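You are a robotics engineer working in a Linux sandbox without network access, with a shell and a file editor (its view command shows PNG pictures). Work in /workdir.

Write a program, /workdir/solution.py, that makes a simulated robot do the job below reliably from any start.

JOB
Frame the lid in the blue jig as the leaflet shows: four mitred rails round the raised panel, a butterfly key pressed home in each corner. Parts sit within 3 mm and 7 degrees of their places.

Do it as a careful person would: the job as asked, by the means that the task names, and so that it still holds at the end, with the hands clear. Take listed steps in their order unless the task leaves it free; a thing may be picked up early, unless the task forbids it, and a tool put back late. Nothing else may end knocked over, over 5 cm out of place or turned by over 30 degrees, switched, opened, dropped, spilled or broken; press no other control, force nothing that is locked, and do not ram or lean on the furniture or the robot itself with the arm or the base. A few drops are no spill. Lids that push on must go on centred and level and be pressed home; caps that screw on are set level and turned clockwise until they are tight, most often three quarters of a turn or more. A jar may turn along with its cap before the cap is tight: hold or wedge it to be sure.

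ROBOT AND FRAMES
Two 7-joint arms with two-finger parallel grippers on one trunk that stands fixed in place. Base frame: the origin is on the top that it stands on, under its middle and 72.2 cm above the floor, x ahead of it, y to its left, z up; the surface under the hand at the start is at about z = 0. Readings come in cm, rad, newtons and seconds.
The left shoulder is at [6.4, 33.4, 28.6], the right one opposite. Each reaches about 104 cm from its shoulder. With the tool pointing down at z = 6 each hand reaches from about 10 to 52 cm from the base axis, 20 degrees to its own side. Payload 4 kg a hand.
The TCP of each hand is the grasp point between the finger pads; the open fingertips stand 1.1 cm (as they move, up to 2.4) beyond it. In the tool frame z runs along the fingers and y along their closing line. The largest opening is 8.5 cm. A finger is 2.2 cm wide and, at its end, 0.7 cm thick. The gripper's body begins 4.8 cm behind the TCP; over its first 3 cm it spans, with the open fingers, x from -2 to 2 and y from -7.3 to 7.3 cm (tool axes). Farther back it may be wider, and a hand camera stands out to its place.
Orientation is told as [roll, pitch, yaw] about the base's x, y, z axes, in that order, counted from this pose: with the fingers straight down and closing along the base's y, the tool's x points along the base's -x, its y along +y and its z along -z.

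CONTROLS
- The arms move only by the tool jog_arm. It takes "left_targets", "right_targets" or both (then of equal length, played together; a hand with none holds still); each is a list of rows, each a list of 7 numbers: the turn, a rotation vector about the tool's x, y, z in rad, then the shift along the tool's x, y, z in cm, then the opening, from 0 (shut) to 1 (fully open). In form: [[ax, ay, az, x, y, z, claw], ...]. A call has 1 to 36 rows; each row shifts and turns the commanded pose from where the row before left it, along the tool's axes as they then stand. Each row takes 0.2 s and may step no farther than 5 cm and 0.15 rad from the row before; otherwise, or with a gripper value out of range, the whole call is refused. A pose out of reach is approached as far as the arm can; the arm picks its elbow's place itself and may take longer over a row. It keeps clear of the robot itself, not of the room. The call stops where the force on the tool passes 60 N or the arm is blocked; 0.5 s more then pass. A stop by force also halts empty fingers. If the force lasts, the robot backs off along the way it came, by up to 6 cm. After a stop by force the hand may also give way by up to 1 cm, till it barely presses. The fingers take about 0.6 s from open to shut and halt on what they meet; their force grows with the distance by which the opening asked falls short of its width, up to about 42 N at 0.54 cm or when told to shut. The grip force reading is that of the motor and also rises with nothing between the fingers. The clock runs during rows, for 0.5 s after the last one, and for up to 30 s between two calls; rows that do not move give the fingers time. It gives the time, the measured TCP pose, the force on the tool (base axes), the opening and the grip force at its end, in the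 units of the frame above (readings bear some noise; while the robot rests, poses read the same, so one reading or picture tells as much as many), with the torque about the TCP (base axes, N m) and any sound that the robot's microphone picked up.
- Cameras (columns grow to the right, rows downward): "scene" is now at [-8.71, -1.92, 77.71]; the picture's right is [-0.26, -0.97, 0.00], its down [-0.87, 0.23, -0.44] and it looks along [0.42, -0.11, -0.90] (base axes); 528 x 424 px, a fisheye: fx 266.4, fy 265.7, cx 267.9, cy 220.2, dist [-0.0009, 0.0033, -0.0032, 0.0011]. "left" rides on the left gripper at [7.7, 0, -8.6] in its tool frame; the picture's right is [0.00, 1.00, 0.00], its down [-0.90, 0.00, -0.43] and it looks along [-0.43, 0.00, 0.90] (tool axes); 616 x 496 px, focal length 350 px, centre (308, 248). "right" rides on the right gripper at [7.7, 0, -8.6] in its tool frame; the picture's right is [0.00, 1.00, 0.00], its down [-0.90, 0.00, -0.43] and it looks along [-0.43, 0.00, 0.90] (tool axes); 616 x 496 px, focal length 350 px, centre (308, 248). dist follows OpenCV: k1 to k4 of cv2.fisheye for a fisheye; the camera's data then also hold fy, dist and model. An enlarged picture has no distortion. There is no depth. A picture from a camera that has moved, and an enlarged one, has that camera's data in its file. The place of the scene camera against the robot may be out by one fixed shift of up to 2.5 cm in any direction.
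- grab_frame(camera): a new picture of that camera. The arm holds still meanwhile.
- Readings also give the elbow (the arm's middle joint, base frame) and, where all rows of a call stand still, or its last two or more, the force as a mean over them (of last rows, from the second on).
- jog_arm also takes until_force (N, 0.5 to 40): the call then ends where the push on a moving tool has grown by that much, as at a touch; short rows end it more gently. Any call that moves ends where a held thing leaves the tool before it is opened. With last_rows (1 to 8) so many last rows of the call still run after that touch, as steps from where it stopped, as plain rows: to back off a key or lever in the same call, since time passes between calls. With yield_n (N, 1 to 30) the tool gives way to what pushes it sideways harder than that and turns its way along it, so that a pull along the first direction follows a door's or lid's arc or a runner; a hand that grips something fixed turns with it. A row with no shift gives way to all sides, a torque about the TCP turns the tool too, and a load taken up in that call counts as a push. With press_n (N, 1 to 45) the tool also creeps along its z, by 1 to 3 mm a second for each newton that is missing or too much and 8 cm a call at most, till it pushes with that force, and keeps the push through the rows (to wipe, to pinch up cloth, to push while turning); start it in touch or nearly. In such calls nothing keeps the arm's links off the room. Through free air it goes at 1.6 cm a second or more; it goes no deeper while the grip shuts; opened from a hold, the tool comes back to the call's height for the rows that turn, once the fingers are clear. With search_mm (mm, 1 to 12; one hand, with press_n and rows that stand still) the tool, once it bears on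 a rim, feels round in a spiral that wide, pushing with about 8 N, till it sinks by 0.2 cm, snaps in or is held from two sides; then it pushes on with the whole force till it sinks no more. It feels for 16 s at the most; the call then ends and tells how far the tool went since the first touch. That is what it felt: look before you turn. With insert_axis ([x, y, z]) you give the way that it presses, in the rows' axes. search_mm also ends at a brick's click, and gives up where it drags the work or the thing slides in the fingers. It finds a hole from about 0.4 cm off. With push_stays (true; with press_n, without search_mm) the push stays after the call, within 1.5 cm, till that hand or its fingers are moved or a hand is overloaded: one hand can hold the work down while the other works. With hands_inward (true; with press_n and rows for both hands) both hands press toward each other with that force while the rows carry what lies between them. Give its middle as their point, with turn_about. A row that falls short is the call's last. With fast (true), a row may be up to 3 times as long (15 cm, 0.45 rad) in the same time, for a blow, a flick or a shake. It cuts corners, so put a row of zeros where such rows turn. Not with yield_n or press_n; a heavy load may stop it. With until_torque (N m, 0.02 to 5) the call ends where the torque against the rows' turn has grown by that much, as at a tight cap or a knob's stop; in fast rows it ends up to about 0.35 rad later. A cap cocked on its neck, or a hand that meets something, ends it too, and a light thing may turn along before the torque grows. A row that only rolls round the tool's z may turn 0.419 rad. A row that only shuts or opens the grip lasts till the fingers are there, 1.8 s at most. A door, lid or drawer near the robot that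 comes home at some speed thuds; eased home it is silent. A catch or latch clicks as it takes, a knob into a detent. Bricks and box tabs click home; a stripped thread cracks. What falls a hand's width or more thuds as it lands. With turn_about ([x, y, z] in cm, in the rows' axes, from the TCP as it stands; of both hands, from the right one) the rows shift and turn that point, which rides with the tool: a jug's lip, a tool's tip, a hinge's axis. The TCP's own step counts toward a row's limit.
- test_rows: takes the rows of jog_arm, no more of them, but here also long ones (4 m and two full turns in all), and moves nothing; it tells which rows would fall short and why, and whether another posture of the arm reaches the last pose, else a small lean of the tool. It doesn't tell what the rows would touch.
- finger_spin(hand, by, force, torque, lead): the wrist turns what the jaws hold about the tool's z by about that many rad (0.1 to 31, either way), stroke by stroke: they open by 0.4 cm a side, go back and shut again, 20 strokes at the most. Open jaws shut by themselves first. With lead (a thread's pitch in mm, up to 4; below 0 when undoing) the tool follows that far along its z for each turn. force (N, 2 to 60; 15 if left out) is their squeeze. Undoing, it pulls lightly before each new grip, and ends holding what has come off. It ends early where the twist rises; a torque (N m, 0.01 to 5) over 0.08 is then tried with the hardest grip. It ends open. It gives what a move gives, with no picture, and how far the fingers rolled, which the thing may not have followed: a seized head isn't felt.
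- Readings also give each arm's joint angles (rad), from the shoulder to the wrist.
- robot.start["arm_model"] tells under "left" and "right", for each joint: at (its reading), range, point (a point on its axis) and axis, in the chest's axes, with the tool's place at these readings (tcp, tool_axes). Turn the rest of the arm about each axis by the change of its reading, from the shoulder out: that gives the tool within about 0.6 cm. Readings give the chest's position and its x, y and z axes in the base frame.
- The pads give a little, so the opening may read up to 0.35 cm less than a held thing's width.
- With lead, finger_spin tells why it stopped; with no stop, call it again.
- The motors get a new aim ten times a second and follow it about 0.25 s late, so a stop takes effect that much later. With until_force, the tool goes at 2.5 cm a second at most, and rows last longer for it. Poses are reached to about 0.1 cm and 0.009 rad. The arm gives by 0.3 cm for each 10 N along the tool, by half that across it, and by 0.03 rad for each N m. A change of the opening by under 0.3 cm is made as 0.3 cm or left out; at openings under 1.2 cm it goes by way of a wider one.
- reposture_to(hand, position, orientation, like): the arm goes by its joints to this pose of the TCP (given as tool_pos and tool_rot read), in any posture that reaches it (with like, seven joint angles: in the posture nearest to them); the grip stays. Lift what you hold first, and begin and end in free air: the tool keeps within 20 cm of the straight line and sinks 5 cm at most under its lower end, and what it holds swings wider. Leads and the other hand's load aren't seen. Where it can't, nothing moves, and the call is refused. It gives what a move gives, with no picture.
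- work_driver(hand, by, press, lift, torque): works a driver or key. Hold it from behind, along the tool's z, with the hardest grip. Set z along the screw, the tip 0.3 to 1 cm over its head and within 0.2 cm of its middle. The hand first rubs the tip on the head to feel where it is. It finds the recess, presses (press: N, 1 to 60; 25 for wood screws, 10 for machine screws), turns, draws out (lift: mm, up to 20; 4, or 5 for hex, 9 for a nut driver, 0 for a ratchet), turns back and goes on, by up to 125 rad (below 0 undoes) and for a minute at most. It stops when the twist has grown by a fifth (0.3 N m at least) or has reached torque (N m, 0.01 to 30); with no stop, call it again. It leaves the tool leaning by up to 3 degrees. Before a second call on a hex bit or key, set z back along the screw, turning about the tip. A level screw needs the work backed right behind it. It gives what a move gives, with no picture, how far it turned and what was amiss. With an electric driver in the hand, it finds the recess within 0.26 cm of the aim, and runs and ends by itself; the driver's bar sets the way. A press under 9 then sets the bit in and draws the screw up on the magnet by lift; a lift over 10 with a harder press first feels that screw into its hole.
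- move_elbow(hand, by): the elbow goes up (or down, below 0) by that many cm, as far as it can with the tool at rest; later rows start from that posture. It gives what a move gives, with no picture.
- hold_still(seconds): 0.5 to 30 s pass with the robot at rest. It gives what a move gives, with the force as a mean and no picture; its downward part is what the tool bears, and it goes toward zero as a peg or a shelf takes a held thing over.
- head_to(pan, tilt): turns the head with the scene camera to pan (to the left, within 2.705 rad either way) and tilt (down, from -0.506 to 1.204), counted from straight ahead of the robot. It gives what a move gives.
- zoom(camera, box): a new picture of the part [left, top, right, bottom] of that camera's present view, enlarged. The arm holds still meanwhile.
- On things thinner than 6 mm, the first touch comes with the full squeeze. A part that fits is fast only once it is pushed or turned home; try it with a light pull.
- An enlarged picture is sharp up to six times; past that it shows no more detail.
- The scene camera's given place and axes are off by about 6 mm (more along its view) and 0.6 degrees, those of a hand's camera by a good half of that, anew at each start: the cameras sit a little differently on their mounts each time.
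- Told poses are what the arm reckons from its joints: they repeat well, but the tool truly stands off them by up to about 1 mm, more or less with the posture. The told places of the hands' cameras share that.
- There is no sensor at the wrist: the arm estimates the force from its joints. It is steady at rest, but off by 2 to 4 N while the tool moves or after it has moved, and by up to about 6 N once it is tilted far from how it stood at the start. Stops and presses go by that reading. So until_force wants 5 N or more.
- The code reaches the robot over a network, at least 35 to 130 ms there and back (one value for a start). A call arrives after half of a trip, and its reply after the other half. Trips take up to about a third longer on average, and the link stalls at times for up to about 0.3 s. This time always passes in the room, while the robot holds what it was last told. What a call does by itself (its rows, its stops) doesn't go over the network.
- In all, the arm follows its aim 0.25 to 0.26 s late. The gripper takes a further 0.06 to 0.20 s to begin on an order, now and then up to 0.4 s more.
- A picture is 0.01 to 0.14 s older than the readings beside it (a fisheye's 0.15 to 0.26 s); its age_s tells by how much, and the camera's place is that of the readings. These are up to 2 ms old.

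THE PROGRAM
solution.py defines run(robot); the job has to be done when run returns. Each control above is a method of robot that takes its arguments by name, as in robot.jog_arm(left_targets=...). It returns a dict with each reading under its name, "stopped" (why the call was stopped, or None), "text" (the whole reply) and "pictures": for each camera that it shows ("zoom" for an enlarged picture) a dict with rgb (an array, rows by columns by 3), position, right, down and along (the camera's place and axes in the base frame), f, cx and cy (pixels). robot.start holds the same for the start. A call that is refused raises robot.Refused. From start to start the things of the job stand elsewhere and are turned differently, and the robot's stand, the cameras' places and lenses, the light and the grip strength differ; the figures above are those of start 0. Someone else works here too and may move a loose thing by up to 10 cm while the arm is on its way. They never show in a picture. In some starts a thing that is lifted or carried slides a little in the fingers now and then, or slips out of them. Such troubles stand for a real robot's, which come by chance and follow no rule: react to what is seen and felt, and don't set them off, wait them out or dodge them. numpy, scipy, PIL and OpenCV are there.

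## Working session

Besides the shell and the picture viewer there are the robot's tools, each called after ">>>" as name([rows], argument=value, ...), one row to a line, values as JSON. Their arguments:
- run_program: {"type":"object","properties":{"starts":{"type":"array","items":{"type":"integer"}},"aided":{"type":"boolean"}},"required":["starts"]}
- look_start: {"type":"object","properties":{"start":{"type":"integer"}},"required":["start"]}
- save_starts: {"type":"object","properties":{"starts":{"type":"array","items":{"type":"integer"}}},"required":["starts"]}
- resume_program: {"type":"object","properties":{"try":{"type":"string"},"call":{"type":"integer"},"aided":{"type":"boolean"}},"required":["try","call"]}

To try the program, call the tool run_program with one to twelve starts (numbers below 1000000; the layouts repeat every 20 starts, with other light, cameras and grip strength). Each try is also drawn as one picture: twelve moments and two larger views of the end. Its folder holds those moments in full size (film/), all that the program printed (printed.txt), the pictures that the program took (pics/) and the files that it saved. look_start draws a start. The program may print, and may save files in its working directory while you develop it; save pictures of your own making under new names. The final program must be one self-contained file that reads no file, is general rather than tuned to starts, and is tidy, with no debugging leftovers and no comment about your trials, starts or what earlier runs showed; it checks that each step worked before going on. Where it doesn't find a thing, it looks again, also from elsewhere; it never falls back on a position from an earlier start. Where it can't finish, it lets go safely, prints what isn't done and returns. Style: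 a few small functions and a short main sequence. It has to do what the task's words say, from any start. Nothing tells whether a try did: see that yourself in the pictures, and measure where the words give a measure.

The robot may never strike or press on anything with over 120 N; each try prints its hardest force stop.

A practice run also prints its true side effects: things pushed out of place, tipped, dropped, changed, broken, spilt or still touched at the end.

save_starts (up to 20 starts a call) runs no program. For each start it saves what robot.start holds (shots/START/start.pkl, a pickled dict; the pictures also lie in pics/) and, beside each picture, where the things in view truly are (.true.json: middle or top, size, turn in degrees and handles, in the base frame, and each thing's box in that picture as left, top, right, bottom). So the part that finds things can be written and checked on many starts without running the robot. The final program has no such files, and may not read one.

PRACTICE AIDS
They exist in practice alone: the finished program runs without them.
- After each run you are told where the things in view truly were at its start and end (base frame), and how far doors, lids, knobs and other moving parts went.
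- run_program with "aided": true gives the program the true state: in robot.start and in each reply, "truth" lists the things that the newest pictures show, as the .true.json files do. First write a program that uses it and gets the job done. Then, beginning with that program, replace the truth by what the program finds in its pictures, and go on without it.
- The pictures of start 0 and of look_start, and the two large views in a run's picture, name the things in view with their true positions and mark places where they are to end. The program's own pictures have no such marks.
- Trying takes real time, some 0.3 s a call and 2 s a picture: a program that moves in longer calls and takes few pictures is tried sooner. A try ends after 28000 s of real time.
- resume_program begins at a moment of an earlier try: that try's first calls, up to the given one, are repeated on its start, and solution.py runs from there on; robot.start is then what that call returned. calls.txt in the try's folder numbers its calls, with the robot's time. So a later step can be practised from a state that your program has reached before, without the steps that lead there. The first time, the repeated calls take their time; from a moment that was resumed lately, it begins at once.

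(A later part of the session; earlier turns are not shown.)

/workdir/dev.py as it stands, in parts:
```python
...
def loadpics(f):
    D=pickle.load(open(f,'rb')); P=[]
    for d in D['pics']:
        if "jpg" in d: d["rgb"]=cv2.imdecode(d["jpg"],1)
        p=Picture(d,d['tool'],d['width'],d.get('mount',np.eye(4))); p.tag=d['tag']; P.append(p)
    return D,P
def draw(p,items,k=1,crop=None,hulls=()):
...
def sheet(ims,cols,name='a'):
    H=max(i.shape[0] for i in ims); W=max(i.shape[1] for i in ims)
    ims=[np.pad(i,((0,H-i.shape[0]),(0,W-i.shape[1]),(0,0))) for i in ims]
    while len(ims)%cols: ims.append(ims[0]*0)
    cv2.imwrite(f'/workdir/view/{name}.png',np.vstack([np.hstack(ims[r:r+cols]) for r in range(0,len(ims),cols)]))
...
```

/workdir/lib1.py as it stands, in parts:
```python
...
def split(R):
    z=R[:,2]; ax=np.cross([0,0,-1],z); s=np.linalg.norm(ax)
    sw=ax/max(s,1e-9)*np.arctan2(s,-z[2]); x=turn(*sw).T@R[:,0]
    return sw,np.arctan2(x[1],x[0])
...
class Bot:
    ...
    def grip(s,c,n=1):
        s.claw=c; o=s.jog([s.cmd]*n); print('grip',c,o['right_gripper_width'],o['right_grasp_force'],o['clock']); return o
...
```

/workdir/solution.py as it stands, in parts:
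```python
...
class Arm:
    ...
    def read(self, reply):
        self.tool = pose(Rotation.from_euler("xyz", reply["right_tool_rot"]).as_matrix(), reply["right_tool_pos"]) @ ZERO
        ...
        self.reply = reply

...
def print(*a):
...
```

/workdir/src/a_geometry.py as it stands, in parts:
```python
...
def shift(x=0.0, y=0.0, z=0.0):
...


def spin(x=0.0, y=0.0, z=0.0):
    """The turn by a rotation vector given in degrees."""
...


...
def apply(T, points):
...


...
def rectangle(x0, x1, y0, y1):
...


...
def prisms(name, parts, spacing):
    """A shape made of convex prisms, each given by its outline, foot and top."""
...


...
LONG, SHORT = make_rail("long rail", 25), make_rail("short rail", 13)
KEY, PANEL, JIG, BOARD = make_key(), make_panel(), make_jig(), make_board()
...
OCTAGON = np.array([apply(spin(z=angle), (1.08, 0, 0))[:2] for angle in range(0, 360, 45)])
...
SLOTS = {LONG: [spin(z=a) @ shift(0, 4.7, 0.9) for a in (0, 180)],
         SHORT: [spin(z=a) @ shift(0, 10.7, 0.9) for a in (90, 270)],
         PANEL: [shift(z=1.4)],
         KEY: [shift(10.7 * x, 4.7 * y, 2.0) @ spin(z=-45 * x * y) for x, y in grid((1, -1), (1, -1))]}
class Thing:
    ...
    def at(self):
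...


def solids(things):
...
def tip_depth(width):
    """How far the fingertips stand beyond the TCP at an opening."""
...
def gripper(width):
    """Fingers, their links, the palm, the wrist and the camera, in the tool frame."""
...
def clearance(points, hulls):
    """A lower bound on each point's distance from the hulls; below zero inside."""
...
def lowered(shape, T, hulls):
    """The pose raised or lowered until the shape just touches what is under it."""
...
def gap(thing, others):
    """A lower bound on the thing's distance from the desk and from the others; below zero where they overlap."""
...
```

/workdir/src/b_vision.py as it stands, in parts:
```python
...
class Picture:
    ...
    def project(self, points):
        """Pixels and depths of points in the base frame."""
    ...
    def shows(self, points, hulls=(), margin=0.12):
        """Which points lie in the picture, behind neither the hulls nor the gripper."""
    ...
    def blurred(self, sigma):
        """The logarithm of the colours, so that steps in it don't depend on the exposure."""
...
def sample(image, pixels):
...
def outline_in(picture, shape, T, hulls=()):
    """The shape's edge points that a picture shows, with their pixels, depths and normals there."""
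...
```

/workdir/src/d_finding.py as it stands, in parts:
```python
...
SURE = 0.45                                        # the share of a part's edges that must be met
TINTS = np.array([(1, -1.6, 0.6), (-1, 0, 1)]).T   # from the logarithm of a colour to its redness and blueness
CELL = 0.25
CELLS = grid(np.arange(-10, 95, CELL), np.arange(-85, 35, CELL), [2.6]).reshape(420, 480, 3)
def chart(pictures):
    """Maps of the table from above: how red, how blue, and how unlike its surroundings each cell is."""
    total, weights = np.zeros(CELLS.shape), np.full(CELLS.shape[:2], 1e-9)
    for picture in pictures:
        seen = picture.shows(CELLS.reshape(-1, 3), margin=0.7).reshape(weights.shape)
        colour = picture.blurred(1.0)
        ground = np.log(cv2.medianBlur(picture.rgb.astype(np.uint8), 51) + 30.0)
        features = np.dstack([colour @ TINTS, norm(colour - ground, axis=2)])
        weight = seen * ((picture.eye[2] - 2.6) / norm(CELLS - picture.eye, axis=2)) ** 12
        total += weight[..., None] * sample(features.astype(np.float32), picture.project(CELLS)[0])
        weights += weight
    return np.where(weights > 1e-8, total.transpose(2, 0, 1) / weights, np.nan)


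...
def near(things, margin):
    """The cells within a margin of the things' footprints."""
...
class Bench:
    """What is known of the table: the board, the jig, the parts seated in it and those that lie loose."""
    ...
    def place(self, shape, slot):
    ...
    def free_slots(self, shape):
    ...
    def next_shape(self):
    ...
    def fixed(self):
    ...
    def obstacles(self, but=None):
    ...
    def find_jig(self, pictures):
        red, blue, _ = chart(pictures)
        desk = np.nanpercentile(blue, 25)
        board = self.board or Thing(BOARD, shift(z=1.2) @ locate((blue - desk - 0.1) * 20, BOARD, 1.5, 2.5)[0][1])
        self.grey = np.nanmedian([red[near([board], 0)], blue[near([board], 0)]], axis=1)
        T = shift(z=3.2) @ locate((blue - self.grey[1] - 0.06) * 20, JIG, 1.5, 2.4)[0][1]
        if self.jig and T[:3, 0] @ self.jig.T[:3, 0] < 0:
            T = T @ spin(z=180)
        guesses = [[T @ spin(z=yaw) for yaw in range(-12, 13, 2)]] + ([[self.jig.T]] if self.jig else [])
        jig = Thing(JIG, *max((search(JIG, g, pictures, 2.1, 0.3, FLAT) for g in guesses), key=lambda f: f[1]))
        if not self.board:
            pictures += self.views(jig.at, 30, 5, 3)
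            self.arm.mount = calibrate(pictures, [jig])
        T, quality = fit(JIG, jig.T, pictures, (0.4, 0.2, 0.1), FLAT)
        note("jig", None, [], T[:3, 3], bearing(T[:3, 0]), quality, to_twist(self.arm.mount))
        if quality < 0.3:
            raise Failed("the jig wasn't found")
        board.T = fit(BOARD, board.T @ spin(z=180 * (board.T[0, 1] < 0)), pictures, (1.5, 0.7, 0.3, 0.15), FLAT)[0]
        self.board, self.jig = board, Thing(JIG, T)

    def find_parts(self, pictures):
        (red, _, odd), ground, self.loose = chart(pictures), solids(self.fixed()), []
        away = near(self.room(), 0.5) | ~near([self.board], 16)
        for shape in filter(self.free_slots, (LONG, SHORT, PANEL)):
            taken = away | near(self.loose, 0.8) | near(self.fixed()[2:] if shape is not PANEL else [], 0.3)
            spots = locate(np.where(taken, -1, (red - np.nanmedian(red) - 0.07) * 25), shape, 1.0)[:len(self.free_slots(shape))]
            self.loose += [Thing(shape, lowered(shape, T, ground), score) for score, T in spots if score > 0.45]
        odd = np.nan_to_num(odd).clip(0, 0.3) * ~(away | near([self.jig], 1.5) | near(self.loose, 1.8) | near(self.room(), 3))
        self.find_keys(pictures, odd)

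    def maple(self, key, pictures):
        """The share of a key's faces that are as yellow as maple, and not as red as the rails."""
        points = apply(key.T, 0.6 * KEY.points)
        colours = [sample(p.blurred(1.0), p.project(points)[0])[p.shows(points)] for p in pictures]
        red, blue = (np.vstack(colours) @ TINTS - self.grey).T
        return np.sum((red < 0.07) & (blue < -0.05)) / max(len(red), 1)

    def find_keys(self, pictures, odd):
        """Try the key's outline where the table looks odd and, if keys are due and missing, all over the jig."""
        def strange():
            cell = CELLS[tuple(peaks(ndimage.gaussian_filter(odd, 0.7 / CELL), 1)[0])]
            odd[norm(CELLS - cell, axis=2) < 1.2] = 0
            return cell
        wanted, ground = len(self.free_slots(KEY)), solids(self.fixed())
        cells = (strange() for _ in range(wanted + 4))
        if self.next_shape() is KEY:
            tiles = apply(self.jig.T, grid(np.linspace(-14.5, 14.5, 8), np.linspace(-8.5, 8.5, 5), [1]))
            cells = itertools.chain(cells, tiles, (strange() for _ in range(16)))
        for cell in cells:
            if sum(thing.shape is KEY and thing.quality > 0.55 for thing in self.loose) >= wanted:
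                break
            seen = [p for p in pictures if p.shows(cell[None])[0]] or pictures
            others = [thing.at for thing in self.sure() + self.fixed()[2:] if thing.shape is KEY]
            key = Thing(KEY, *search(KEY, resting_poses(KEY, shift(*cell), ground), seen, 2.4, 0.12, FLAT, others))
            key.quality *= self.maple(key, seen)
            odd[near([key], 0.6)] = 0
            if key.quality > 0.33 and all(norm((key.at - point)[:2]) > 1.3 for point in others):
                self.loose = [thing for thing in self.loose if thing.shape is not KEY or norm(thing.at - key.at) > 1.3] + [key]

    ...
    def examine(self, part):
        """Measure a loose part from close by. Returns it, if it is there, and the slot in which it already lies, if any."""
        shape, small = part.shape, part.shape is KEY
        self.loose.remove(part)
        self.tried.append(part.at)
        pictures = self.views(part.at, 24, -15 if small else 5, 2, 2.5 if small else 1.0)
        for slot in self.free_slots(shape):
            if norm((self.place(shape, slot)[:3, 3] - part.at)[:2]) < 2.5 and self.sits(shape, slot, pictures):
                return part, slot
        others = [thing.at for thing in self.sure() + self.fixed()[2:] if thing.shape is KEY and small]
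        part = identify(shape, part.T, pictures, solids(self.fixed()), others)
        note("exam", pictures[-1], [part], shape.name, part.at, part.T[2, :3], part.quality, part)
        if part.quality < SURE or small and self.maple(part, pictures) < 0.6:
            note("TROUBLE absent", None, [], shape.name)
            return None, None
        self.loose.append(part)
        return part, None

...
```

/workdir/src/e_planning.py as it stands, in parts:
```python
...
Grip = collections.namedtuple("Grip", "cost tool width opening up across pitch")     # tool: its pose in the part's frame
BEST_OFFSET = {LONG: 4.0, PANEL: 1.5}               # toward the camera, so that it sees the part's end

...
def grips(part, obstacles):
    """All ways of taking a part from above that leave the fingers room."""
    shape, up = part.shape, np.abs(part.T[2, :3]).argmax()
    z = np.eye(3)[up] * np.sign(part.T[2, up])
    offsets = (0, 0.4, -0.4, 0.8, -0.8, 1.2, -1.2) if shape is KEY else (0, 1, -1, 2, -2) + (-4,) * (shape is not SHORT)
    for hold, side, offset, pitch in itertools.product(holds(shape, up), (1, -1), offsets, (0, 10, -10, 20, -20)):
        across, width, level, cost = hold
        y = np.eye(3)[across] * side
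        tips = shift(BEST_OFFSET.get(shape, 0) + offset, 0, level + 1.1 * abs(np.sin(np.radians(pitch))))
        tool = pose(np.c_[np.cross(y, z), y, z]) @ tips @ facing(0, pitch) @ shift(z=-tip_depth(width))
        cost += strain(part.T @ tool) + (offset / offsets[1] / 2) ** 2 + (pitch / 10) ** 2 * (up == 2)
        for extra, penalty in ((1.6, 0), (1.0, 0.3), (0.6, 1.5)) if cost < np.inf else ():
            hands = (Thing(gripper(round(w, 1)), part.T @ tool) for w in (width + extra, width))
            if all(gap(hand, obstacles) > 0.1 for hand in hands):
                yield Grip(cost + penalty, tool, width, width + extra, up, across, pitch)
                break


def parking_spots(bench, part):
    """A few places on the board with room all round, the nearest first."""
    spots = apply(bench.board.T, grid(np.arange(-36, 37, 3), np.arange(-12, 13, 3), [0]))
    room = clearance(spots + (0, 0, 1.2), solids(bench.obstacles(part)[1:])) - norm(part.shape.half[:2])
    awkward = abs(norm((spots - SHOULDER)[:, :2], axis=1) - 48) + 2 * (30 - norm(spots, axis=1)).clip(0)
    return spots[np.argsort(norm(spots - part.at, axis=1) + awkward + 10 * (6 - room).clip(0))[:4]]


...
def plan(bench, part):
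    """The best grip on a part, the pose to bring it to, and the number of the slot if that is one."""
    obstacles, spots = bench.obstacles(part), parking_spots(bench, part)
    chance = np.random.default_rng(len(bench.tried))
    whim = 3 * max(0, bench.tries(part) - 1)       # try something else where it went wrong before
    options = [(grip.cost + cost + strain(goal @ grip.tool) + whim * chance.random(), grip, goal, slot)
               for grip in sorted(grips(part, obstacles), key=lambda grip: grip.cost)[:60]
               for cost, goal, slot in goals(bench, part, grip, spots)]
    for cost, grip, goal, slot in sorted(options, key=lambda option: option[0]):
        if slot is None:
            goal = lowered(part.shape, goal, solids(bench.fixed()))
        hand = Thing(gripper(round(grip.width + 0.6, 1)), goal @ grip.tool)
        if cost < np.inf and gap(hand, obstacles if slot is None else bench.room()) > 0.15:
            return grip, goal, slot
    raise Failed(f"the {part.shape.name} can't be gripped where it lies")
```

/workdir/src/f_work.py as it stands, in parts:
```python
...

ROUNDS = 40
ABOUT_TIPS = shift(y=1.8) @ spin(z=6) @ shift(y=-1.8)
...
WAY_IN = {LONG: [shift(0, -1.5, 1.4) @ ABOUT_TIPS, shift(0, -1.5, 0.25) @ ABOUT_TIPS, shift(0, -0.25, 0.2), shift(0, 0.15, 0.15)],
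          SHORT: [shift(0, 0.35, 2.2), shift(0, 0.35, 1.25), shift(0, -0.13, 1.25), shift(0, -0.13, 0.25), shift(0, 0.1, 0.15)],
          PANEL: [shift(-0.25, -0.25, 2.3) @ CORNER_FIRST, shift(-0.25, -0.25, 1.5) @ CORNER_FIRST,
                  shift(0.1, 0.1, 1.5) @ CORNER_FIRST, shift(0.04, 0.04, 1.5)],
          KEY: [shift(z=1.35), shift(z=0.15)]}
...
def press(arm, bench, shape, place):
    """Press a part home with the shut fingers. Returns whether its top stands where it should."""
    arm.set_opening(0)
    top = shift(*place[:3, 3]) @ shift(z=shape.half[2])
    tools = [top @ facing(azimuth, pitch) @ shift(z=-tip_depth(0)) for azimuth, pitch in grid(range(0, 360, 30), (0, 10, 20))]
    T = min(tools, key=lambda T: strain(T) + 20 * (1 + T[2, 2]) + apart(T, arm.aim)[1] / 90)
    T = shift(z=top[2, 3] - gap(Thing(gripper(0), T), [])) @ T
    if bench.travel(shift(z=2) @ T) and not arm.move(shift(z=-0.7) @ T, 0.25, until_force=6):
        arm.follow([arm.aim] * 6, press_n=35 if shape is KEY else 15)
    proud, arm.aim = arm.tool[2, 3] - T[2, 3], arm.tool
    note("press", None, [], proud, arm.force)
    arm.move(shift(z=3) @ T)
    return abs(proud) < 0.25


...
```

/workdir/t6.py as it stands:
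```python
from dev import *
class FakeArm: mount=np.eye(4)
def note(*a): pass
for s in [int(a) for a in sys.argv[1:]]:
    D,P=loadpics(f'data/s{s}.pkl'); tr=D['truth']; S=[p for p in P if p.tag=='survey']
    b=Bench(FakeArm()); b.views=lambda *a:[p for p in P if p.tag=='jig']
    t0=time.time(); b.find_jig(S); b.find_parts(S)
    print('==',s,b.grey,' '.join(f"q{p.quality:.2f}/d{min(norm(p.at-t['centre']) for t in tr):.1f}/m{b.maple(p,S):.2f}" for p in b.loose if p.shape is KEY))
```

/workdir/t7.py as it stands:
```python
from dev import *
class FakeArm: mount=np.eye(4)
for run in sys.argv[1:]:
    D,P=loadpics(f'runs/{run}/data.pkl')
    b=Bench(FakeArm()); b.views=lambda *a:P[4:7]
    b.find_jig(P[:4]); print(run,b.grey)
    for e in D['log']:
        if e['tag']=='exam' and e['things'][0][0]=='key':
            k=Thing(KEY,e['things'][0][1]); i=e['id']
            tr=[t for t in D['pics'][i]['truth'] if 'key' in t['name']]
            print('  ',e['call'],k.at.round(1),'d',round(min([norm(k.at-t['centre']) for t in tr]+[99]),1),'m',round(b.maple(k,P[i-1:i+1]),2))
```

View /workdir/view/a.png

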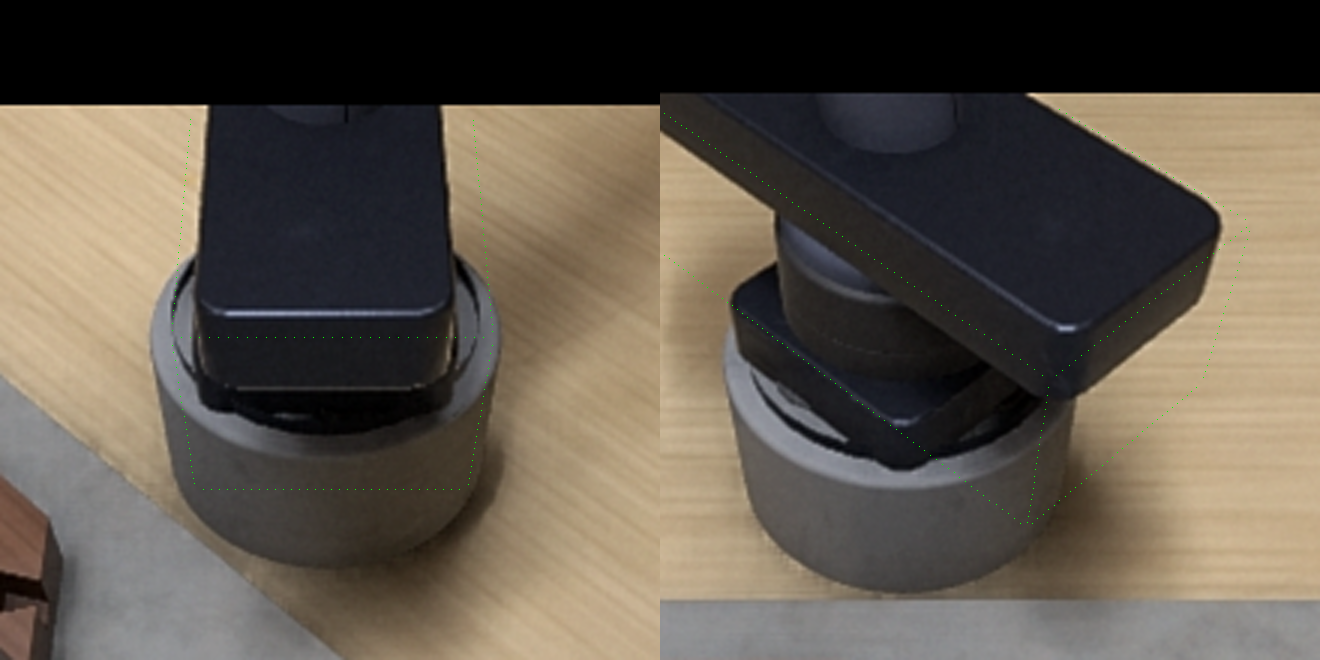

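```bash
cd /workdir; python - <<'E'
p='src/a_geometry.py'; s=open(p).read()
i=s.index('MAST = '); j=s.index('FOOT = ')
s=s[:i]+'''MAST = prisms("mast", [(4.6 * OCTAGON, 0, 5), (rectangle(-3.1, 3.1, -3.1, 3.1), 5, 9),
                       (rectangle(-12, 7.1, -2.6, 2.6), 8.8, 11), (rectangle(-11, 2, -2, 2), 11, 70)], 1.5)
'''+s[j:]
open(p,'w').write(s)
E
python t8.py; cat > t9.py <<'E'
from dev import *
D,P=loadpics('runs/018_start0/data.pkl')
for d in D['pics']:
    if d['load'] and d['load'][0]=='short rail':
        T=inv(d['load'][1]); print(d['tag'],apply(T,(0,0,tip_depth(3.6))),T[:3,0],T[:3,2])
D,P=loadpics('runs/018_start0/data.pkl')
e=[e for e in D['log'] if e['call']==100][0]; print(e['things'][0][1])
E
python t9.py; grep -n -i "test_rows" -r exp src_v1 *.py runs/*/solution.py | head -5
```

```text
(8.4, -7.36)
1 -3  -1.3/ 0.0  -1.3/ 0.0  -0.9/ 0.0  -0.3/ 0.0   0.4/ inf   1.1/ inf   1.4/ inf   1.4/ inf   1.6/ inf
1 -2  -1.3/ 0.0  -1.3/ 0.0  -1.3/ 0.0  -0.9/ 0.0   0.2/ inf   0.3/ inf   1.1/ inf   1.2/ inf   1.3/ inf
1  0  -0.7/ 0.0  -1.3/ 0.0  -1.3/ 0.0  -1.3/ 0.0  -1.0/ 2.1  -0.3/ inf   0.2/ inf   0.3/ inf   0.8/ inf
1  2   0.2/ 0.0  -0.4/ 0.0  -0.9/ 0.0  -1.3/ 0.0  -1.3/ 1.0  -1.3/ inf  -0.7/ inf  -0.0/ inf   0.2/ inf
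1  3   0.6/ 0.0  -0.0/ 0.0  -0.7/ 0.0  -1.1/ 0.0  -1.3/ 0.6  -1.3/ inf  -1.0/ inf  -0.5/ inf  -0.1/ inf
-1 -3  -0.1/ inf  -0.5/ inf  -1.0/ inf  -1.3/ inf  -1.3/ 1.9  -1.1/ 1.6  -0.7/ 1.8  -0.0/ 2.1   0.6/ 2.2
-1 -2   0.2/ inf  -0.0/ inf  -0.7/ inf  -1.3/ inf  -1.3/ 2.1  -1.3/ 1.5  -0.9/ 1.8  -0.4/ 2.0   0.2/ 2.2
-1  0   0.8/ inf   0.3/ inf   0.2/ inf  -0.3/ inf  -1.0/ 3.1  -1.3/ 1.4  -1.3/ 1.7  -1.3/ 1.9  -0.7/ 2.1
-1  2   1.3/ inf   1.2/ inf   1.1/ inf   0.3/ inf   0.2/ inf  -0.9/ 1.3  -1.3/ 1.6  -1.3/ 1.9  -1.3/ 2.1
-1  3   1.6/ inf   1.4/ inf   1.4/ inf   1.1/ inf   0.4/ inf  -0.3/ 1.2  -0.9/ 1.5  -1.3/ 1.8  -1.3/ 2.0
(4.8, -10.9)
1 -3  -0.4/ 0.0  -0.1/ 0.0   1.1/ 0.0   1.3/ inf   1.8/ inf   3.0/ inf   3.9/ inf   4.2/ inf   3.7/ inf
1 -2  -0.9/ 0.0  -0.4/ 0.0   0.6/ 0.0   1.2/ inf   1.6/ inf   2.1/ inf   3.0/ inf   3.8/ inf   4.1/ inf
1  0  -1.3/ 0.0  -1.0/ 0.0  -0.1/ 0.0   0.8/ 0.5   1.4/ inf   1.6/ inf   1.8/ inf   2.2/ inf   2.8/ inf
1  2  -1.3/ 0.0  -1.3/ 0.0  -0.9/ 0.0  -0.3/ 0.0   0.4/ inf   1.1/ inf   1.4/ inf   1.4/ inf   1.6/ inf
1  3  -1.3/ 0.0  -1.3/ 0.0  -1.3/ 0.0  -0.9/ 0.0   0.2/ inf   0.4/ inf   1.1/ inf   1.2/ inf   1.3/ inf
-1 -3   1.3/ inf   1.2/ inf   1.1/ inf   0.4/ inf   0.2/ inf  -0.9/ 1.3  -1.3/ 1.6  -1.3/ 1.9  -1.3/ 2.0
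-1 -2   1.6/ inf   1.4/ inf   1.4/ inf   1.1/ inf   0.4/ inf  -0.3/ 1.2  -0.9/ 1.5  -1.3/ 1.8  -1.3/ 2.0
-1  0   2.8/ inf   2.2/ inf   1.8/ inf   1.6/ inf   1.4/ inf   0.8/ 1.6  -0.1/ 1.4  -1.0/ 1.7  -1.3/ 1.9
-1  2   4.1/ inf   3.8/ inf   3.0/ inf   2.1/ inf   1.6/ inf   1.2/ inf   0.6/ 1.3  -0.4/ 1.6  -0.9/ 1.8
-1  3   3.7/ inf   4.2/ inf   3.9/ inf   3.0/ inf   2.1/ inf   1.6/ inf   1.1/ 1.2  -0.1/ 1.6  -0.4/ 1.8
(11.9, -3.8)
1 -3   0.2/ 0.0  -0.4/ 0.0  -0.9/ 0.0  -1.3/ 0.0  -1.3/ 1.0  -1.3/ inf  -0.8/ inf  -0.0/ inf   0.2/ inf
1 -2   0.6/ 0.0  -0.0/ 0.0  -0.7/ 0.0  -1.1/ 0.0  -1.3/ 0.6  -1.3/ inf  -1.0/ inf  -0.5/ inf  -0.1/ inf
1  0   1.6/ 0.0   1.0/ 0.0   0.4/ 0.0  -0.3/ 0.0  -1.0/ 0.3  -1.3/ inf  -1.3/ inf  -1.3/ inf  -0.8/ inf
1  2   3.0/ 0.0   2.3/ 0.0   1.6/ 0.0   1.0/ 0.0   0.2/ 0.1  -0.8/ inf  -1.3/ inf  -1.3/ inf  -1.3/ inf
1  3   3.7/ 0.0   3.0/ 0.0   2.3/ 0.0   1.6/ 0.0   0.9/ 0.0  -0.2/ inf  -0.9/ inf  -1.3/ inf  -1.3/ inf
-1 -3  -1.3/ inf  -1.3/ inf  -0.9/ inf  -0.2/ inf   0.9/ 1.5   1.6/ 1.8   2.3/ 2.0   3.0/ 2.2   3.7/ 2.4
-1 -2  -1.3/ inf  -1.3/ inf  -1.3/ inf  -0.8/ inf   0.2/ 1.5   1.0/ 1.8   1.6/ 2.0   2.3/ 2.2   3.0/ 2.3
-1  0  -0.8/ inf  -1.3/ inf  -1.3/ inf  -1.3/ inf  -1.0/ 1.6  -0.3/ 1.7   0.4/ 1.9   1.0/ 2.1   1.6/ 2.3
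-1  2  -0.1/ inf  -0.5/ inf  -1.0/ inf  -1.3/ inf  -1.3/ 1.8  -1.1/ 1.6  -0.7/ 1.8  -0.0/ 2.1   0.6/ 2.2
-1  3   0.2/ inf  -0.0/ inf  -0.8/ inf  -1.3/ inf  -1.3/ 2.1  -1.3/ 1.5  -0.9/ 1.8  -0.4/ 2.0   0.2/ 2.2
106 [-0.022  0.    -0.516] [-0.985  0.    -0.174] [ 0.174  0.    -0.985]
108 [-0.027 -0.007 -0.577] [-0.985 -0.002 -0.172] [ 0.172  0.001 -0.985]
133 [ 0.023  0.    -0.433] [-0.985  0.    -0.174] [ 0.174  0.    -0.985]
135 [ 0.116 -0.072 -0.567] [-0.986 -0.002 -0.167] [ 0.167  0.    -0.986]
[[-0.708  0.706  0.     8.249]
 [-0.706 -0.708  0.    -7.522]
 [ 0.     0.     1.     2.1  ]
 [ 0.     0.     0.     1.   ]]
runs/008_start7/solution.py:448:    o=robot.test_rows(right_targets=arm.rows(P)); print(o)
runs/008_start7/solution.py:449:    o=robot.test_rows(right_targets=arm.rows(P[:1])); print(o)
runs/016_start2/solution.py:1025:        builtins.print(robot.test_rows(right_targets=arm.rows(poses))['text'][:700])
runs/019_start1/solution.py:1127:            t = robot.test_rows(right_targets=[r[:6] + [0.6] for r in arm.rows(poses)])['text']
```

```bash
cd /workdir; cat > t9.py <<'E'
from dev import *
class FakeArm: mount=np.eye(4)
ims=[]
for run,tag in (('021_start3',194),('021_start3',233),('021_start1',317)):
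    D,P=loadpics(f'runs/{run}/data.pkl')
    b=Bench(FakeArm()); b.views=lambda *a:P[4:7]
    b.find_jig(P[:4])
    S=[p for p in P if tag-8<int(p.tag)<=tag]
    b.seated=[(s,i) for s in (LONG,SHORT,PANEL) for i in range(len(SLOTS[s]))]
    b.find_jig(S); b.find_parts(S)
    for k in b.loose:
        n=[len(outline_in(p,KEY,k.T)[0]) for p in S]
        print(run,k.at.round(1),round(k.quality,2),n,k.T[2,:3].round(1))
        if k.at[0]>70 and k.at[1]<-52:
            p=S[np.argmax(n)]; ims.append(draw(p,[(KEY,k.T)],3,crop=(k.at,50)))
sheet(ims[:8],4)
E
python t9.py
```

```text
021_start3 [ 67.1 -56.    2.4] 0.52 [210, 0, 0, 0] [-0. -0.  1.]
021_start3 [ 64.3 -46.2   2.4] 0.69 [100, 0, 0, 0] [-0. -0.  1.]
021_start3 [ 45.8 -21.1   4.4] 0.33 [0, 145, 107, 156] [-1. -0. -0.]
021_start3 [ 75.8 -73.7   1.2] 0.7 [32, 0, 0, 0] [-1. -0.  0.]
021_start3 [ 71.8 -45.1   2.4] 0.43 [210, 0, 0, 0] [ 0. -0.  1.]
021_start3 [ 71.8 -45.1   2.4] 0.43 [210, 0, 0, 0] [-0. -0.  1.]
021_start3 [ 52.4 -36.2   2.4] 0.42 [114, 210, 0, 210] [ 0. -0.  1.]
021_start3 [ 84.4 -65.2   1.2] 0.69 [32, 0, 0, 0] [-1.  0.  0.]
021_start3 [ 67.1 -56.    2.4] 0.41 [210, 0, 0, 0] [-0. -0.  1.]
021_start1 [ 29.5 -26.    5.7] 0.38 [26, 168, 210, 168] [-0.  1.  0.]
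021_start1 [ 34.  -34.9   4.4] 0.37 [37, 150, 0, 174] [-1.  0.  0.]
021_start1 [ 37.  -37.9   4.4] 0.37 [82, 151, 0, 175] [-1. -0.  0.]
021_start1 [ 40.  -34.7   7.2] 0.38 [196, 115, 0, 164] [-0.  0.  1.]
021_start1 [ 37.8 -42.4   5.3] 0.4 [0, 190, 0, 214] [-0. -0.  1.]
021_start1 [ 44.4 -35.8   5.3] 0.49 [210, 186, 0, 211] [-0. -0.  1.]
021_start1 [ 85.9 -57.    1.2] 0.42 [210, 0, 0, 0] [-1. -0.  0.]
021_start1 [ 87.6 -55.2   1.2] 0.46 [217, 0, 0, 0] [-1. -0. -0.]
021_start1 [ 71.9 -70.9   0.7] 0.44 [67, 0, 0, 0] [ 0.  1. -0.]
021_start1 [26.6  4.   2.4] 0.34 [0, 0, 149, 0] [-1. -0.  0.]
021_start1 [36.   1.8  0.7] 0.39 [0, 210, 211, 210] [-0.  1.  0.]
021_start1 [ 22.5 -48.2   1.2] 0.4 [183, 210, 0, 0] [-1. -0. -0.]
```

View /workdir/view/a.png

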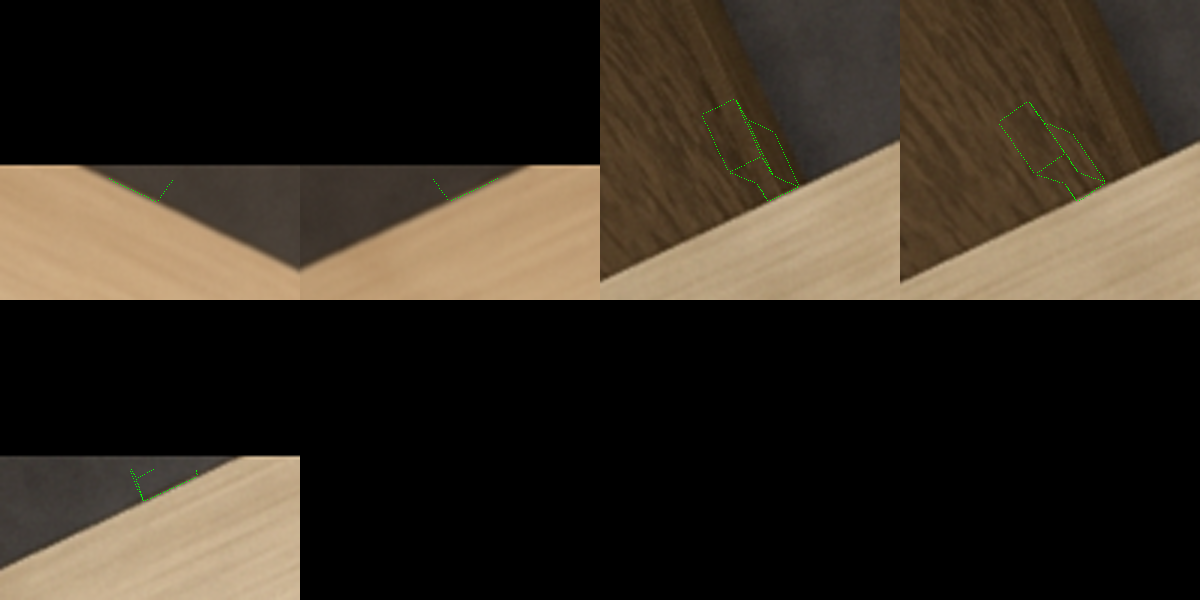

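```bash
cd /workdir; python - <<'E'
p='src/d_finding.py'; s=open(p).read()
s=s.replace("TINTS = np.array([(1, -1.6, 0.6), (-1, 0, 1)]).T   # from the logarithm of a colour to its redness and blueness",
"TINTS = np.array([(1, -1.6, 0.6), (-1, 0, 1), (0.4, 0.4, 0.2)]).T     # from a colour's logarithm to red, blue and bright")
s=s.replace('"""Maps of the table from above: how red, how blue, and how unlike its surroundings each cell is."""','"""Maps of the table from above: how red, blue and bright each cell is, and how unlike its surroundings."""')
s=s.replace("np.zeros(CELLS.shape), np.full","np.zeros((*CELLS.shape[:2], 4)), np.full")
s=s.replace('''        red, blue, _ = chart(pictures)
        desk = np.nanpercentile(blue, 25)
''','''        maps = chart(pictures)
        blue, desk = maps[1], np.nanpercentile(maps[1], 25)
''')
s=s.replace("np.nanmedian([red[near([board], 0)], blue[near([board], 0)]], axis=1)","np.nanmedian(maps[:3, near([board], 0)], axis=1)")
s=s.replace("(red, _, odd), ground, self.loose","(red, _, _, odd), ground, self.loose")
s=s.replace('''        red, blue = (np.vstack(colours) @ TINTS - self.grey).T
        return np.sum((red < 0.07) & (blue < -0.05)) / max(len(red), 1)''','''        red, blue, bright = (np.vstack(colours) @ TINTS - self.grey).T
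        self.dbg = np.percentile(bright, [5, 25, 50, 75]).round(2) if len(red) else 0
        return np.sum((red < 0.07) & (blue < -0.05) & (bright > -0.3)) / max(len(red), 0.8 * len(points))''')
open(p,'w').write(s)
E
sed -i 's/round(b.maple(k,P\[i-1:i+1\]),2))/round(b.maple(k,P[i-1:i+1]),2),b.dbg)/' t7.py
sed -i 's#m{b.maple(p,S):.2f}"#m{b.maple(p,S):.2f}{b.dbg[1:3]}"#' t6.py
(python t6.py 1 3 7 9 16 17 20 > view/t6.txt 2>&1 &); python t7.py 018_start0 018_start2 021_start1 021_start3 021_start6 2>&1 | tail -70; sleep 30; cat view/t6.txt
```

```text
018_start0 [-0.028 -0.053  5.041]
   180 [ 69.  -52.6   2.4] d 0.1 m 0.68 [-0.57 -0.48  0.11  0.14]
   205 [ 44.4 -56.    1.2] d 0.1 m 0.86 [-0.61 -0.24 -0.02  0.36]
   232 [ 65.4 -58.6   0.8] d 0.2 m 1.0 [0.24 0.27 0.34 0.4 ]
   250 [ 54.2 -57.7   1.9] d 0.1 m 0.94 [-0.38  0.07  0.16  0.35]
   275 [ 60.2 -40.4   2.4] d 0.2 m 0.8 [-0.47 -0.26 -0.11  0.38]
   301 [ 43.1 -62.7   0.7] d 0.0 m 1.0 [0.05 0.12 0.17 0.25]
   319 [ 45.6 -49.    2.4] d 0.0 m 0.89 [-0.45 -0.19  0.06  0.45]
   346 [ 22.6 -29.7   2.1] d 11.0 m 0.0 [-0.73 -0.38 -0.3   0.32]
   362 [ 54.2 -49.1   2.4] d 0.1 m 0.55 [-0.54 -0.39  0.15  0.41]
018_start2 [0.024 0.039 5.177]
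   157 [ 51.3 -56.9   1.2] d 0.1 m 0.52 [-0.62 -0.53 -0.21  0.08]
   185 [ 70.7 -45.3   2.4] d 0.2 m 0.86 [-0.39 -0.21  0.05  0.11]
   210 [ 66.4 -39.8   2.4] d 0.2 m 0.61 [-0.5  -0.4   0.18  0.3 ]
   238 [ 63.8 -56.7   2.4] d 0.1 m 0.8 [-0.5  -0.25  0.01  0.38]
   264 [ 58.6 -40.4   2.4] d 0.2 m 0.62 [-0.48 -0.38  0.13  0.42]
021_start1 [ 0.008 -0.009  4.979]
   197 [ 59.3 -51.7   2.4] d 0.0 m 0.61 [-0.62 -0.36 -0.02  0.4 ]
   223 [ 44.6 -65.5   0.7] d 0.0 m 1.0 [-0.04  0.01  0.07  0.29]
   241 [ 50.5 -52.6   2.4] d 0.0 m 0.57 [-0.53 -0.37  0.05  0.46]
   269 [ 45.1 -60.9   2.4] d 0.1 m 0.65 [-0.44 -0.36 -0.02  0.09]
   296 [ 59.3 -44.7   2.4] d 0.1 m 0.59 [-0.48 -0.39  0.28  0.47]
   322 [ 90.1 -52.8   1.2] d 48.9 m 0.0 [-0.81 -0.73 -0.62 -0.54]
   327 [ 69.4 -71.    0.7] d 42.9 m 0.82 [-0.45  0.08  0.11  0.19]
   332 [ 88.4 -54.6   0.7] d 48.0 m 0.0 [-0.79 -0.69 -0.6  -0.56]
   337 [ 39.7 -36.2   5.1] d 4.8 m 0.86 [-0.63 -0.06  0.2   0.3 ]
   342 [ 22.6 -48.1   1.2] d 0.1 m 0.94 [-0.36 -0.1  -0.05  0.  ]
   368 [ 41.  -36.1   7.2] d 4.0 m 0.46 [-0.37 -0.11 -0.06  0.26]
   394 [ 27.  -60.    0.7] d 0.1 m 1.0 [0.22 0.26 0.29 0.36]
   412 [ 48.4 -58.9   2.4] d 0.1 m 0.63 [-0.57 -0.32  0.06  0.31]
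021_start3 [ 0.033 -0.136  5.047]
   159 [ 61.8 -63.7   2.4] d 0.1 m 0.66 [-0.52 -0.41 -0.14  0.17]
   199 [ 78.2 -71.7   0.9] d 56.6 m 0.0 [-0.67 -0.64 -0.62 -0.61]
   204 [ 64.2 -46.2   2.4] d 0.1 m 0.69 [-0.56 -0.35  0.15  0.35]
   238 [ 82.9 -66.2   1.3] d 42.8 m 0.0 [-0.65 -0.61 -0.58 -0.56]
   243 [ 71.7 -45.2   2.4] d 0.2 m 0.9 [-0.38 -0.17  0.06  0.13]
   278 [ 67.1 -56.    2.4] d 0.2 m 0.79 [-0.52 -0.12  0.18  0.33]
   312 [ 52.6 -36.2   2.4] d 0.2 m 0.03 [-0.55 -0.5  -0.43 -0.38]
   346 [ 52.7 -36.4   2.4] d 0.1 m 0.17 [-0.48 -0.45 -0.4  -0.33]
   373 [25.6 10.4  1.4] d 30.5 m 0.53 [-0.64 -0.44 -0.02  0.03]
   388 [ 78.6 -71.5   0.7] d 56.6 m 0.0 [-0.69 -0.65 -0.6  -0.58]
   393 [ 44.9 -20.9   5.6] d 7.0 m 0.98 [-0.2   0.21  0.26  0.29]
   408 [ 96.7 -53.7  -0.9] d 64.7 m 0.0 [-0.73 -0.69 -0.67 -0.63]
   443 [ 43.  -18.9   6.7] d 4.7 m 1.0 [0.09 0.28 0.35 0.37]
   448 [16.8  0.3  2.4] d 30.3 m 0.0 [-0.12 -0.09 -0.07 -0.06]
   463 [ 78.3 -71.1   1.2] d 56.1 m 0.0 [-0.61 -0.6  -0.58 -0.56]
   468 [ 45.2 -19.3   7. ] d 5.4 m 0.78 [-0.58 -0.19  0.15  0.25]
   488 [ 82.7 -66.5   1.2] d 57.0 m 0.0 [-0.67 -0.66 -0.63 -0.58]
   493 [ 45.3 -21.3   4.2] d 7.5 m 0.9 [-0.54  0.23  0.28  0.3 ]
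   509 [ 36.4 -31.5   7.3] d 5.1 m 0.41 [-0.42 -0.23 -0.21  0.18]
   514 [ 44.9 -20.6   6.9] d 6.6 m 1.0 [0.16 0.22 0.27 0.35]
021_start6 [ 0.007 -0.095  5.037]
   192 [ 60.  -53.4   2.4] d 0.1 m 0.64 [-0.56 -0.37  0.2   0.38]
   219 [ 76.5 -48.6   0.7] d 0.1 m 0.94 [-0.34  0.14  0.29  0.36]
   238 [ 53.5 -49.5   2.4] d 0.1 m 0.86 [-0.55 -0.23  0.18  0.4 ]
   265 [ 65.2 -41.3   2.4] d 0.1 m 0.7 [-0.4  -0.33  0.19  0.25]
   293 [ 61.1 -57.8   2.4] d 0.1 m 0.82 [-0.55 -0.24  0.13  0.26]
```

```bash
cd /workdir; python - <<'E'
p='src/d_finding.py'; s=open(p).read()
i=s.index('    def maple('); j=s.index('    def find_keys(')
s=s[:i]+'''    def maple(self, key, pictures):
        """The share of a key's faces that are seen to be yellow like maple; none if even its top looks dark."""
        points = apply(key.T, 0.6 * KEY.points)
        colours = [sample(p.blurred(1.0), p.project(points)[0])[p.shows(points)] for p in pictures]
        red, blue, bright = (np.vstack(colours) @ TINTS - self.grey).T
        yellow = np.sum((red < 0.07) & (blue < -0.05)) / max(len(red), 0.8 * len(points))
        return yellow if np.sum(bright > -0.3) > 0.1 * len(bright) else 0.0

'''+s[j:]
s=s.replace('''        """Try the key's outline where the table looks odd and, if keys are due and missing, all over the jig."""''',
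'''        """Try the key's outline where the table looks odd and, if keys are due, in the pockets and all over the jig."""''')
s=s.replace('''        if self.next_shape() is KEY:
            tiles =''','''        if self.next_shape() is KEY:
            sunk = [Thing(KEY, self.place(KEY, slot), 0.9) for slot in self.free_slots(KEY)]
            self.loose += [key for key in sunk if self.maple(key, pictures) > 0.4]
            tiles =''')
s=s.replace('''            if key.quality > 0.33 and all(norm((key.at - point)[:2]) > 1.3 for point in others):''',
'''            if key.quality > 0.33 and self.fits_in(key) and all(norm((key.at - point)[:2]) > 1.3 for point in others):''')
s=s.replace('''    def find_keys(''','''    def fits_in(self, part):
        """Whether a part stays out of the desk and of what is fixed, but for a key's foot in a pocket."""
        pockets = [self.place(KEY, slot)[:3, 3] for slot in self.free_slots(KEY) if part.shape is KEY]
        return gap(part, self.fixed()) > -0.4 or any(norm(part.at - point) < 1.8 for point in pockets)

    def find_keys(''')
s=s.replace("if part.quality < SURE or small and self.maple(part, pictures) < 0.6:","if part.quality < SURE or not self.fits_in(part) or small and part.quality * self.maple(part, pictures) < 0.48:")
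open(p,'w').write(s)

p='src/e_planning.py'; s=open(p).read()
s=s.replace("(1, -1), offsets, (0, 10, -10, 20, -20)):","(1, -1), offsets, PITCHES):")
s=s.replace("BEST_OFFSET = ","PITCHES = (0, 10, -10, 20, -20, 32, -32, 45, -45)\nBEST_OFFSET = ")
s=s.replace("solids(bench.obstacles(part)[1:])) - norm","solids(others)) - norm")
s=s.replace('''    room = clearance(spots''','''    others = [thing for thing in bench.fixed()[1:] + bench.room() + bench.loose if thing is not part]
    room = clearance(spots''')
s=s.replace('''        if slot is None:
            goal = lowered(part.shape, goal, solids(bench.fixed()))
        hand = Thing(gripper(round(grip.width + 0.6, 1)), goal @ grip.tool)
        if cost < np.inf and gap(hand, obstacles if slot is None else bench.room()) > 0.15:
            return grip, goal, slot
''','''        if slot is None:
            goal = lowered(part.shape, goal, solids(bench.fixed()))
        raised = shift(z=0 if slot is None else WAY_IN[part.shape][-1][2, 3] + 0.2)
        hand = Thing(gripper(round(grip.width + 0.6, 1)), raised @ goal @ grip.tool)
        if cost < np.inf and gap(hand, obstacles) > 0.1:
            return grip, goal, slot
''')
open(p,'w').write(s)

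p='src/f_work.py'; s=open(p).read()
s=s.replace("return abs(proud) < 0.25","return -0.7 < proud < 0.28")
s=s.replace("ROUNDS = 40","ROUNDS = 70")
open(p,'w').write(s)
E
cat > t10.py <<'E'
from dev import *
import re
# plan offline for every part of every layout, from the table of true poses
class FakeArm: mount=np.eye(4)
txt=open('view/tab.txt').read().split('== ')[1:]
names={'long':LONG,'short':SHORT,'raised':PANEL,'maple':KEY}
for block in txt:
    L=block.strip().split('\n'); s=int(L[0].split()[0])
    if len(sys.argv)>1 and str(s) not in sys.argv[1:]: continue
    b=Bench(FakeArm())
    for l in L[1:]:
        m=re.match(r'\s*(\w+).*?\[(.*?)\] \[.*?\] (\S+) (\S+)',l); at=np.array(eval(m[2])); yaw=float(m[3]); tilt=float(m[4])
        if m[1]=='blue': b.jig=Thing(JIG,shift(*at[:2],3.2)@spin(z=yaw))
        elif m[1]=='lid': b.board=Thing(BOARD,shift(*at[:2],1.2)@spin(z=yaw))
        elif m[1] in names and tilt==0: b.loose.append(Thing(names[m[1]],shift(*at)@spin(z=yaw)))
    out=[];t0=time.time()
    for shape in SLOTS:
        for part in [t for t in b.loose if t.shape is shape]:
            try:
                g,goal,slot=plan(b,part); off=apply(g.tool,(0,0,tip_depth(g.width)))
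                out.append(f'{shape.name[0]}({g.pitch},{norm(off[:2]):.0f},{slot})')
            except Failed: out.append(shape.name[0]+'(FAIL)'); slot=None
            b.loose.remove(part); b.seated.append((shape,slot if slot is not None else b.free_slots(shape)[0]))
        b.seated+= [(shape,i) for i in b.free_slots(shape)]
    print(s,' '.join(out),round(time.time()-t0))
E
python t10.py
```

```text
0 l(0,4,0) l(0,4,1) s(-45,2,None) p(0,2,0) k(0,0,2) k(0,0,3) k(0,0,0) 5
1 l(-10,4,0) l(-10,4,None) s(-10,1,0) s(0,0,1) p(0,2,0) k(0,0,0) k(0,0,1) k(0,0,2) 6
2 l(0,4,0) l(0,4,1) s(-10,1,0) s(0,0,1) p(0,2,0) k(0,0,0) k(0,0,1) k(0,0,2) k(0,0,3) 7
3 l(0,4,0) l(0,4,1) s(0,1,1) p(0,2,0) k(0,0,0) k(0,0,1) k(0,0,3) k(-10,0,2) 6
4 l(0,4,0) l(0,4,1) s(-10,1,0) s(0,0,1) p(0,2,0) k(0,0,0) k(0,0,1) k(0,0,2) k(0,0,3) 7
5 l(0,4,0) l(0,4,1) s(-10,1,1) s(0,0,0) p(0,2,0) k(0,0,0) k(0,0,1) k(0,0,3) k(0,0,2) 7
6 l(0,4,0) l(0,4,1) s(-10,1,1) s(0,1,0) k(0,0,0) k(0,0,1) k(0,0,3) 5
7 l(0,4,0) l(0,4,1) s(-10,1,0) p(0,2,0) k(0,0,0) k(0,0,1) 5
8 l(0,4,1) l(0,4,0) s(-45,2,None) p(0,2,0) k(0,0,0) k(0,0,1) k(0,0,2) k(-10,0,3) 6
9 l(0,4,0) l(0,4,1) s(0,0,0) p(0,2,0) k(0,0,0) k(0,0,1) k(0,0,2) 6
10 l(0,4,0) l(0,4,1) s(-10,1,1) s(0,0,0) p(0,2,0) k(0,0,0) k(0,0,1) k(0,0,3) k(0,0,2) 7
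11 l(0,4,0) l(0,4,1) s(0,1,0) p(0,2,0) k(0,0,0) k(0,0,1) k(10,0,2) k(0,0,3) 7
12 l(0,4,0) l(0,4,1) s(-45,2,None) s(0,0,1) p(0,2,0) k(0,0,0) k(0,0,1) k(0,0,2) k(0,0,3) 7
13 l(0,4,1) l(0,4,0) s(-45,2,None) p(0,2,0) k(0,0,1) k(0,0,2) k(0,0,3) k(0,0,0) 6
14 l(0,4,0) l(0,4,1) s(-10,1,0) s(0,0,1) p(0,2,0) k(0,0,0) k(0,0,1) k(0,0,2) 7
15 l(0,4,0) l(0,4,1) s(-10,1,0) s(0,0,1) p(0,2,0) k(0,0,0) k(0,0,1) k(0,0,2) k(0,0,3) 8
16 l(0,4,0) l(0,4,1) s(-10,1,0) p(0,2,0) k(0,0,0) k(0,0,1) k(0,0,2) 6
17 l(0,4,0) l(0,4,1) s(-10,0,0) k(0,0,0) k(0,0,1) k(0,0,2) 4
18 l(0,4,0) l(0,4,1) s(0,1,0) s(0,0,1) p(0,2,0) k(0,0,0) k(0,0,1) k(0,0,2) 6
19 l(0,6,0) l(0,4,1) s(-45,2,None) k(0,0,0) k(0,0,1) k(0,0,2) 4
```

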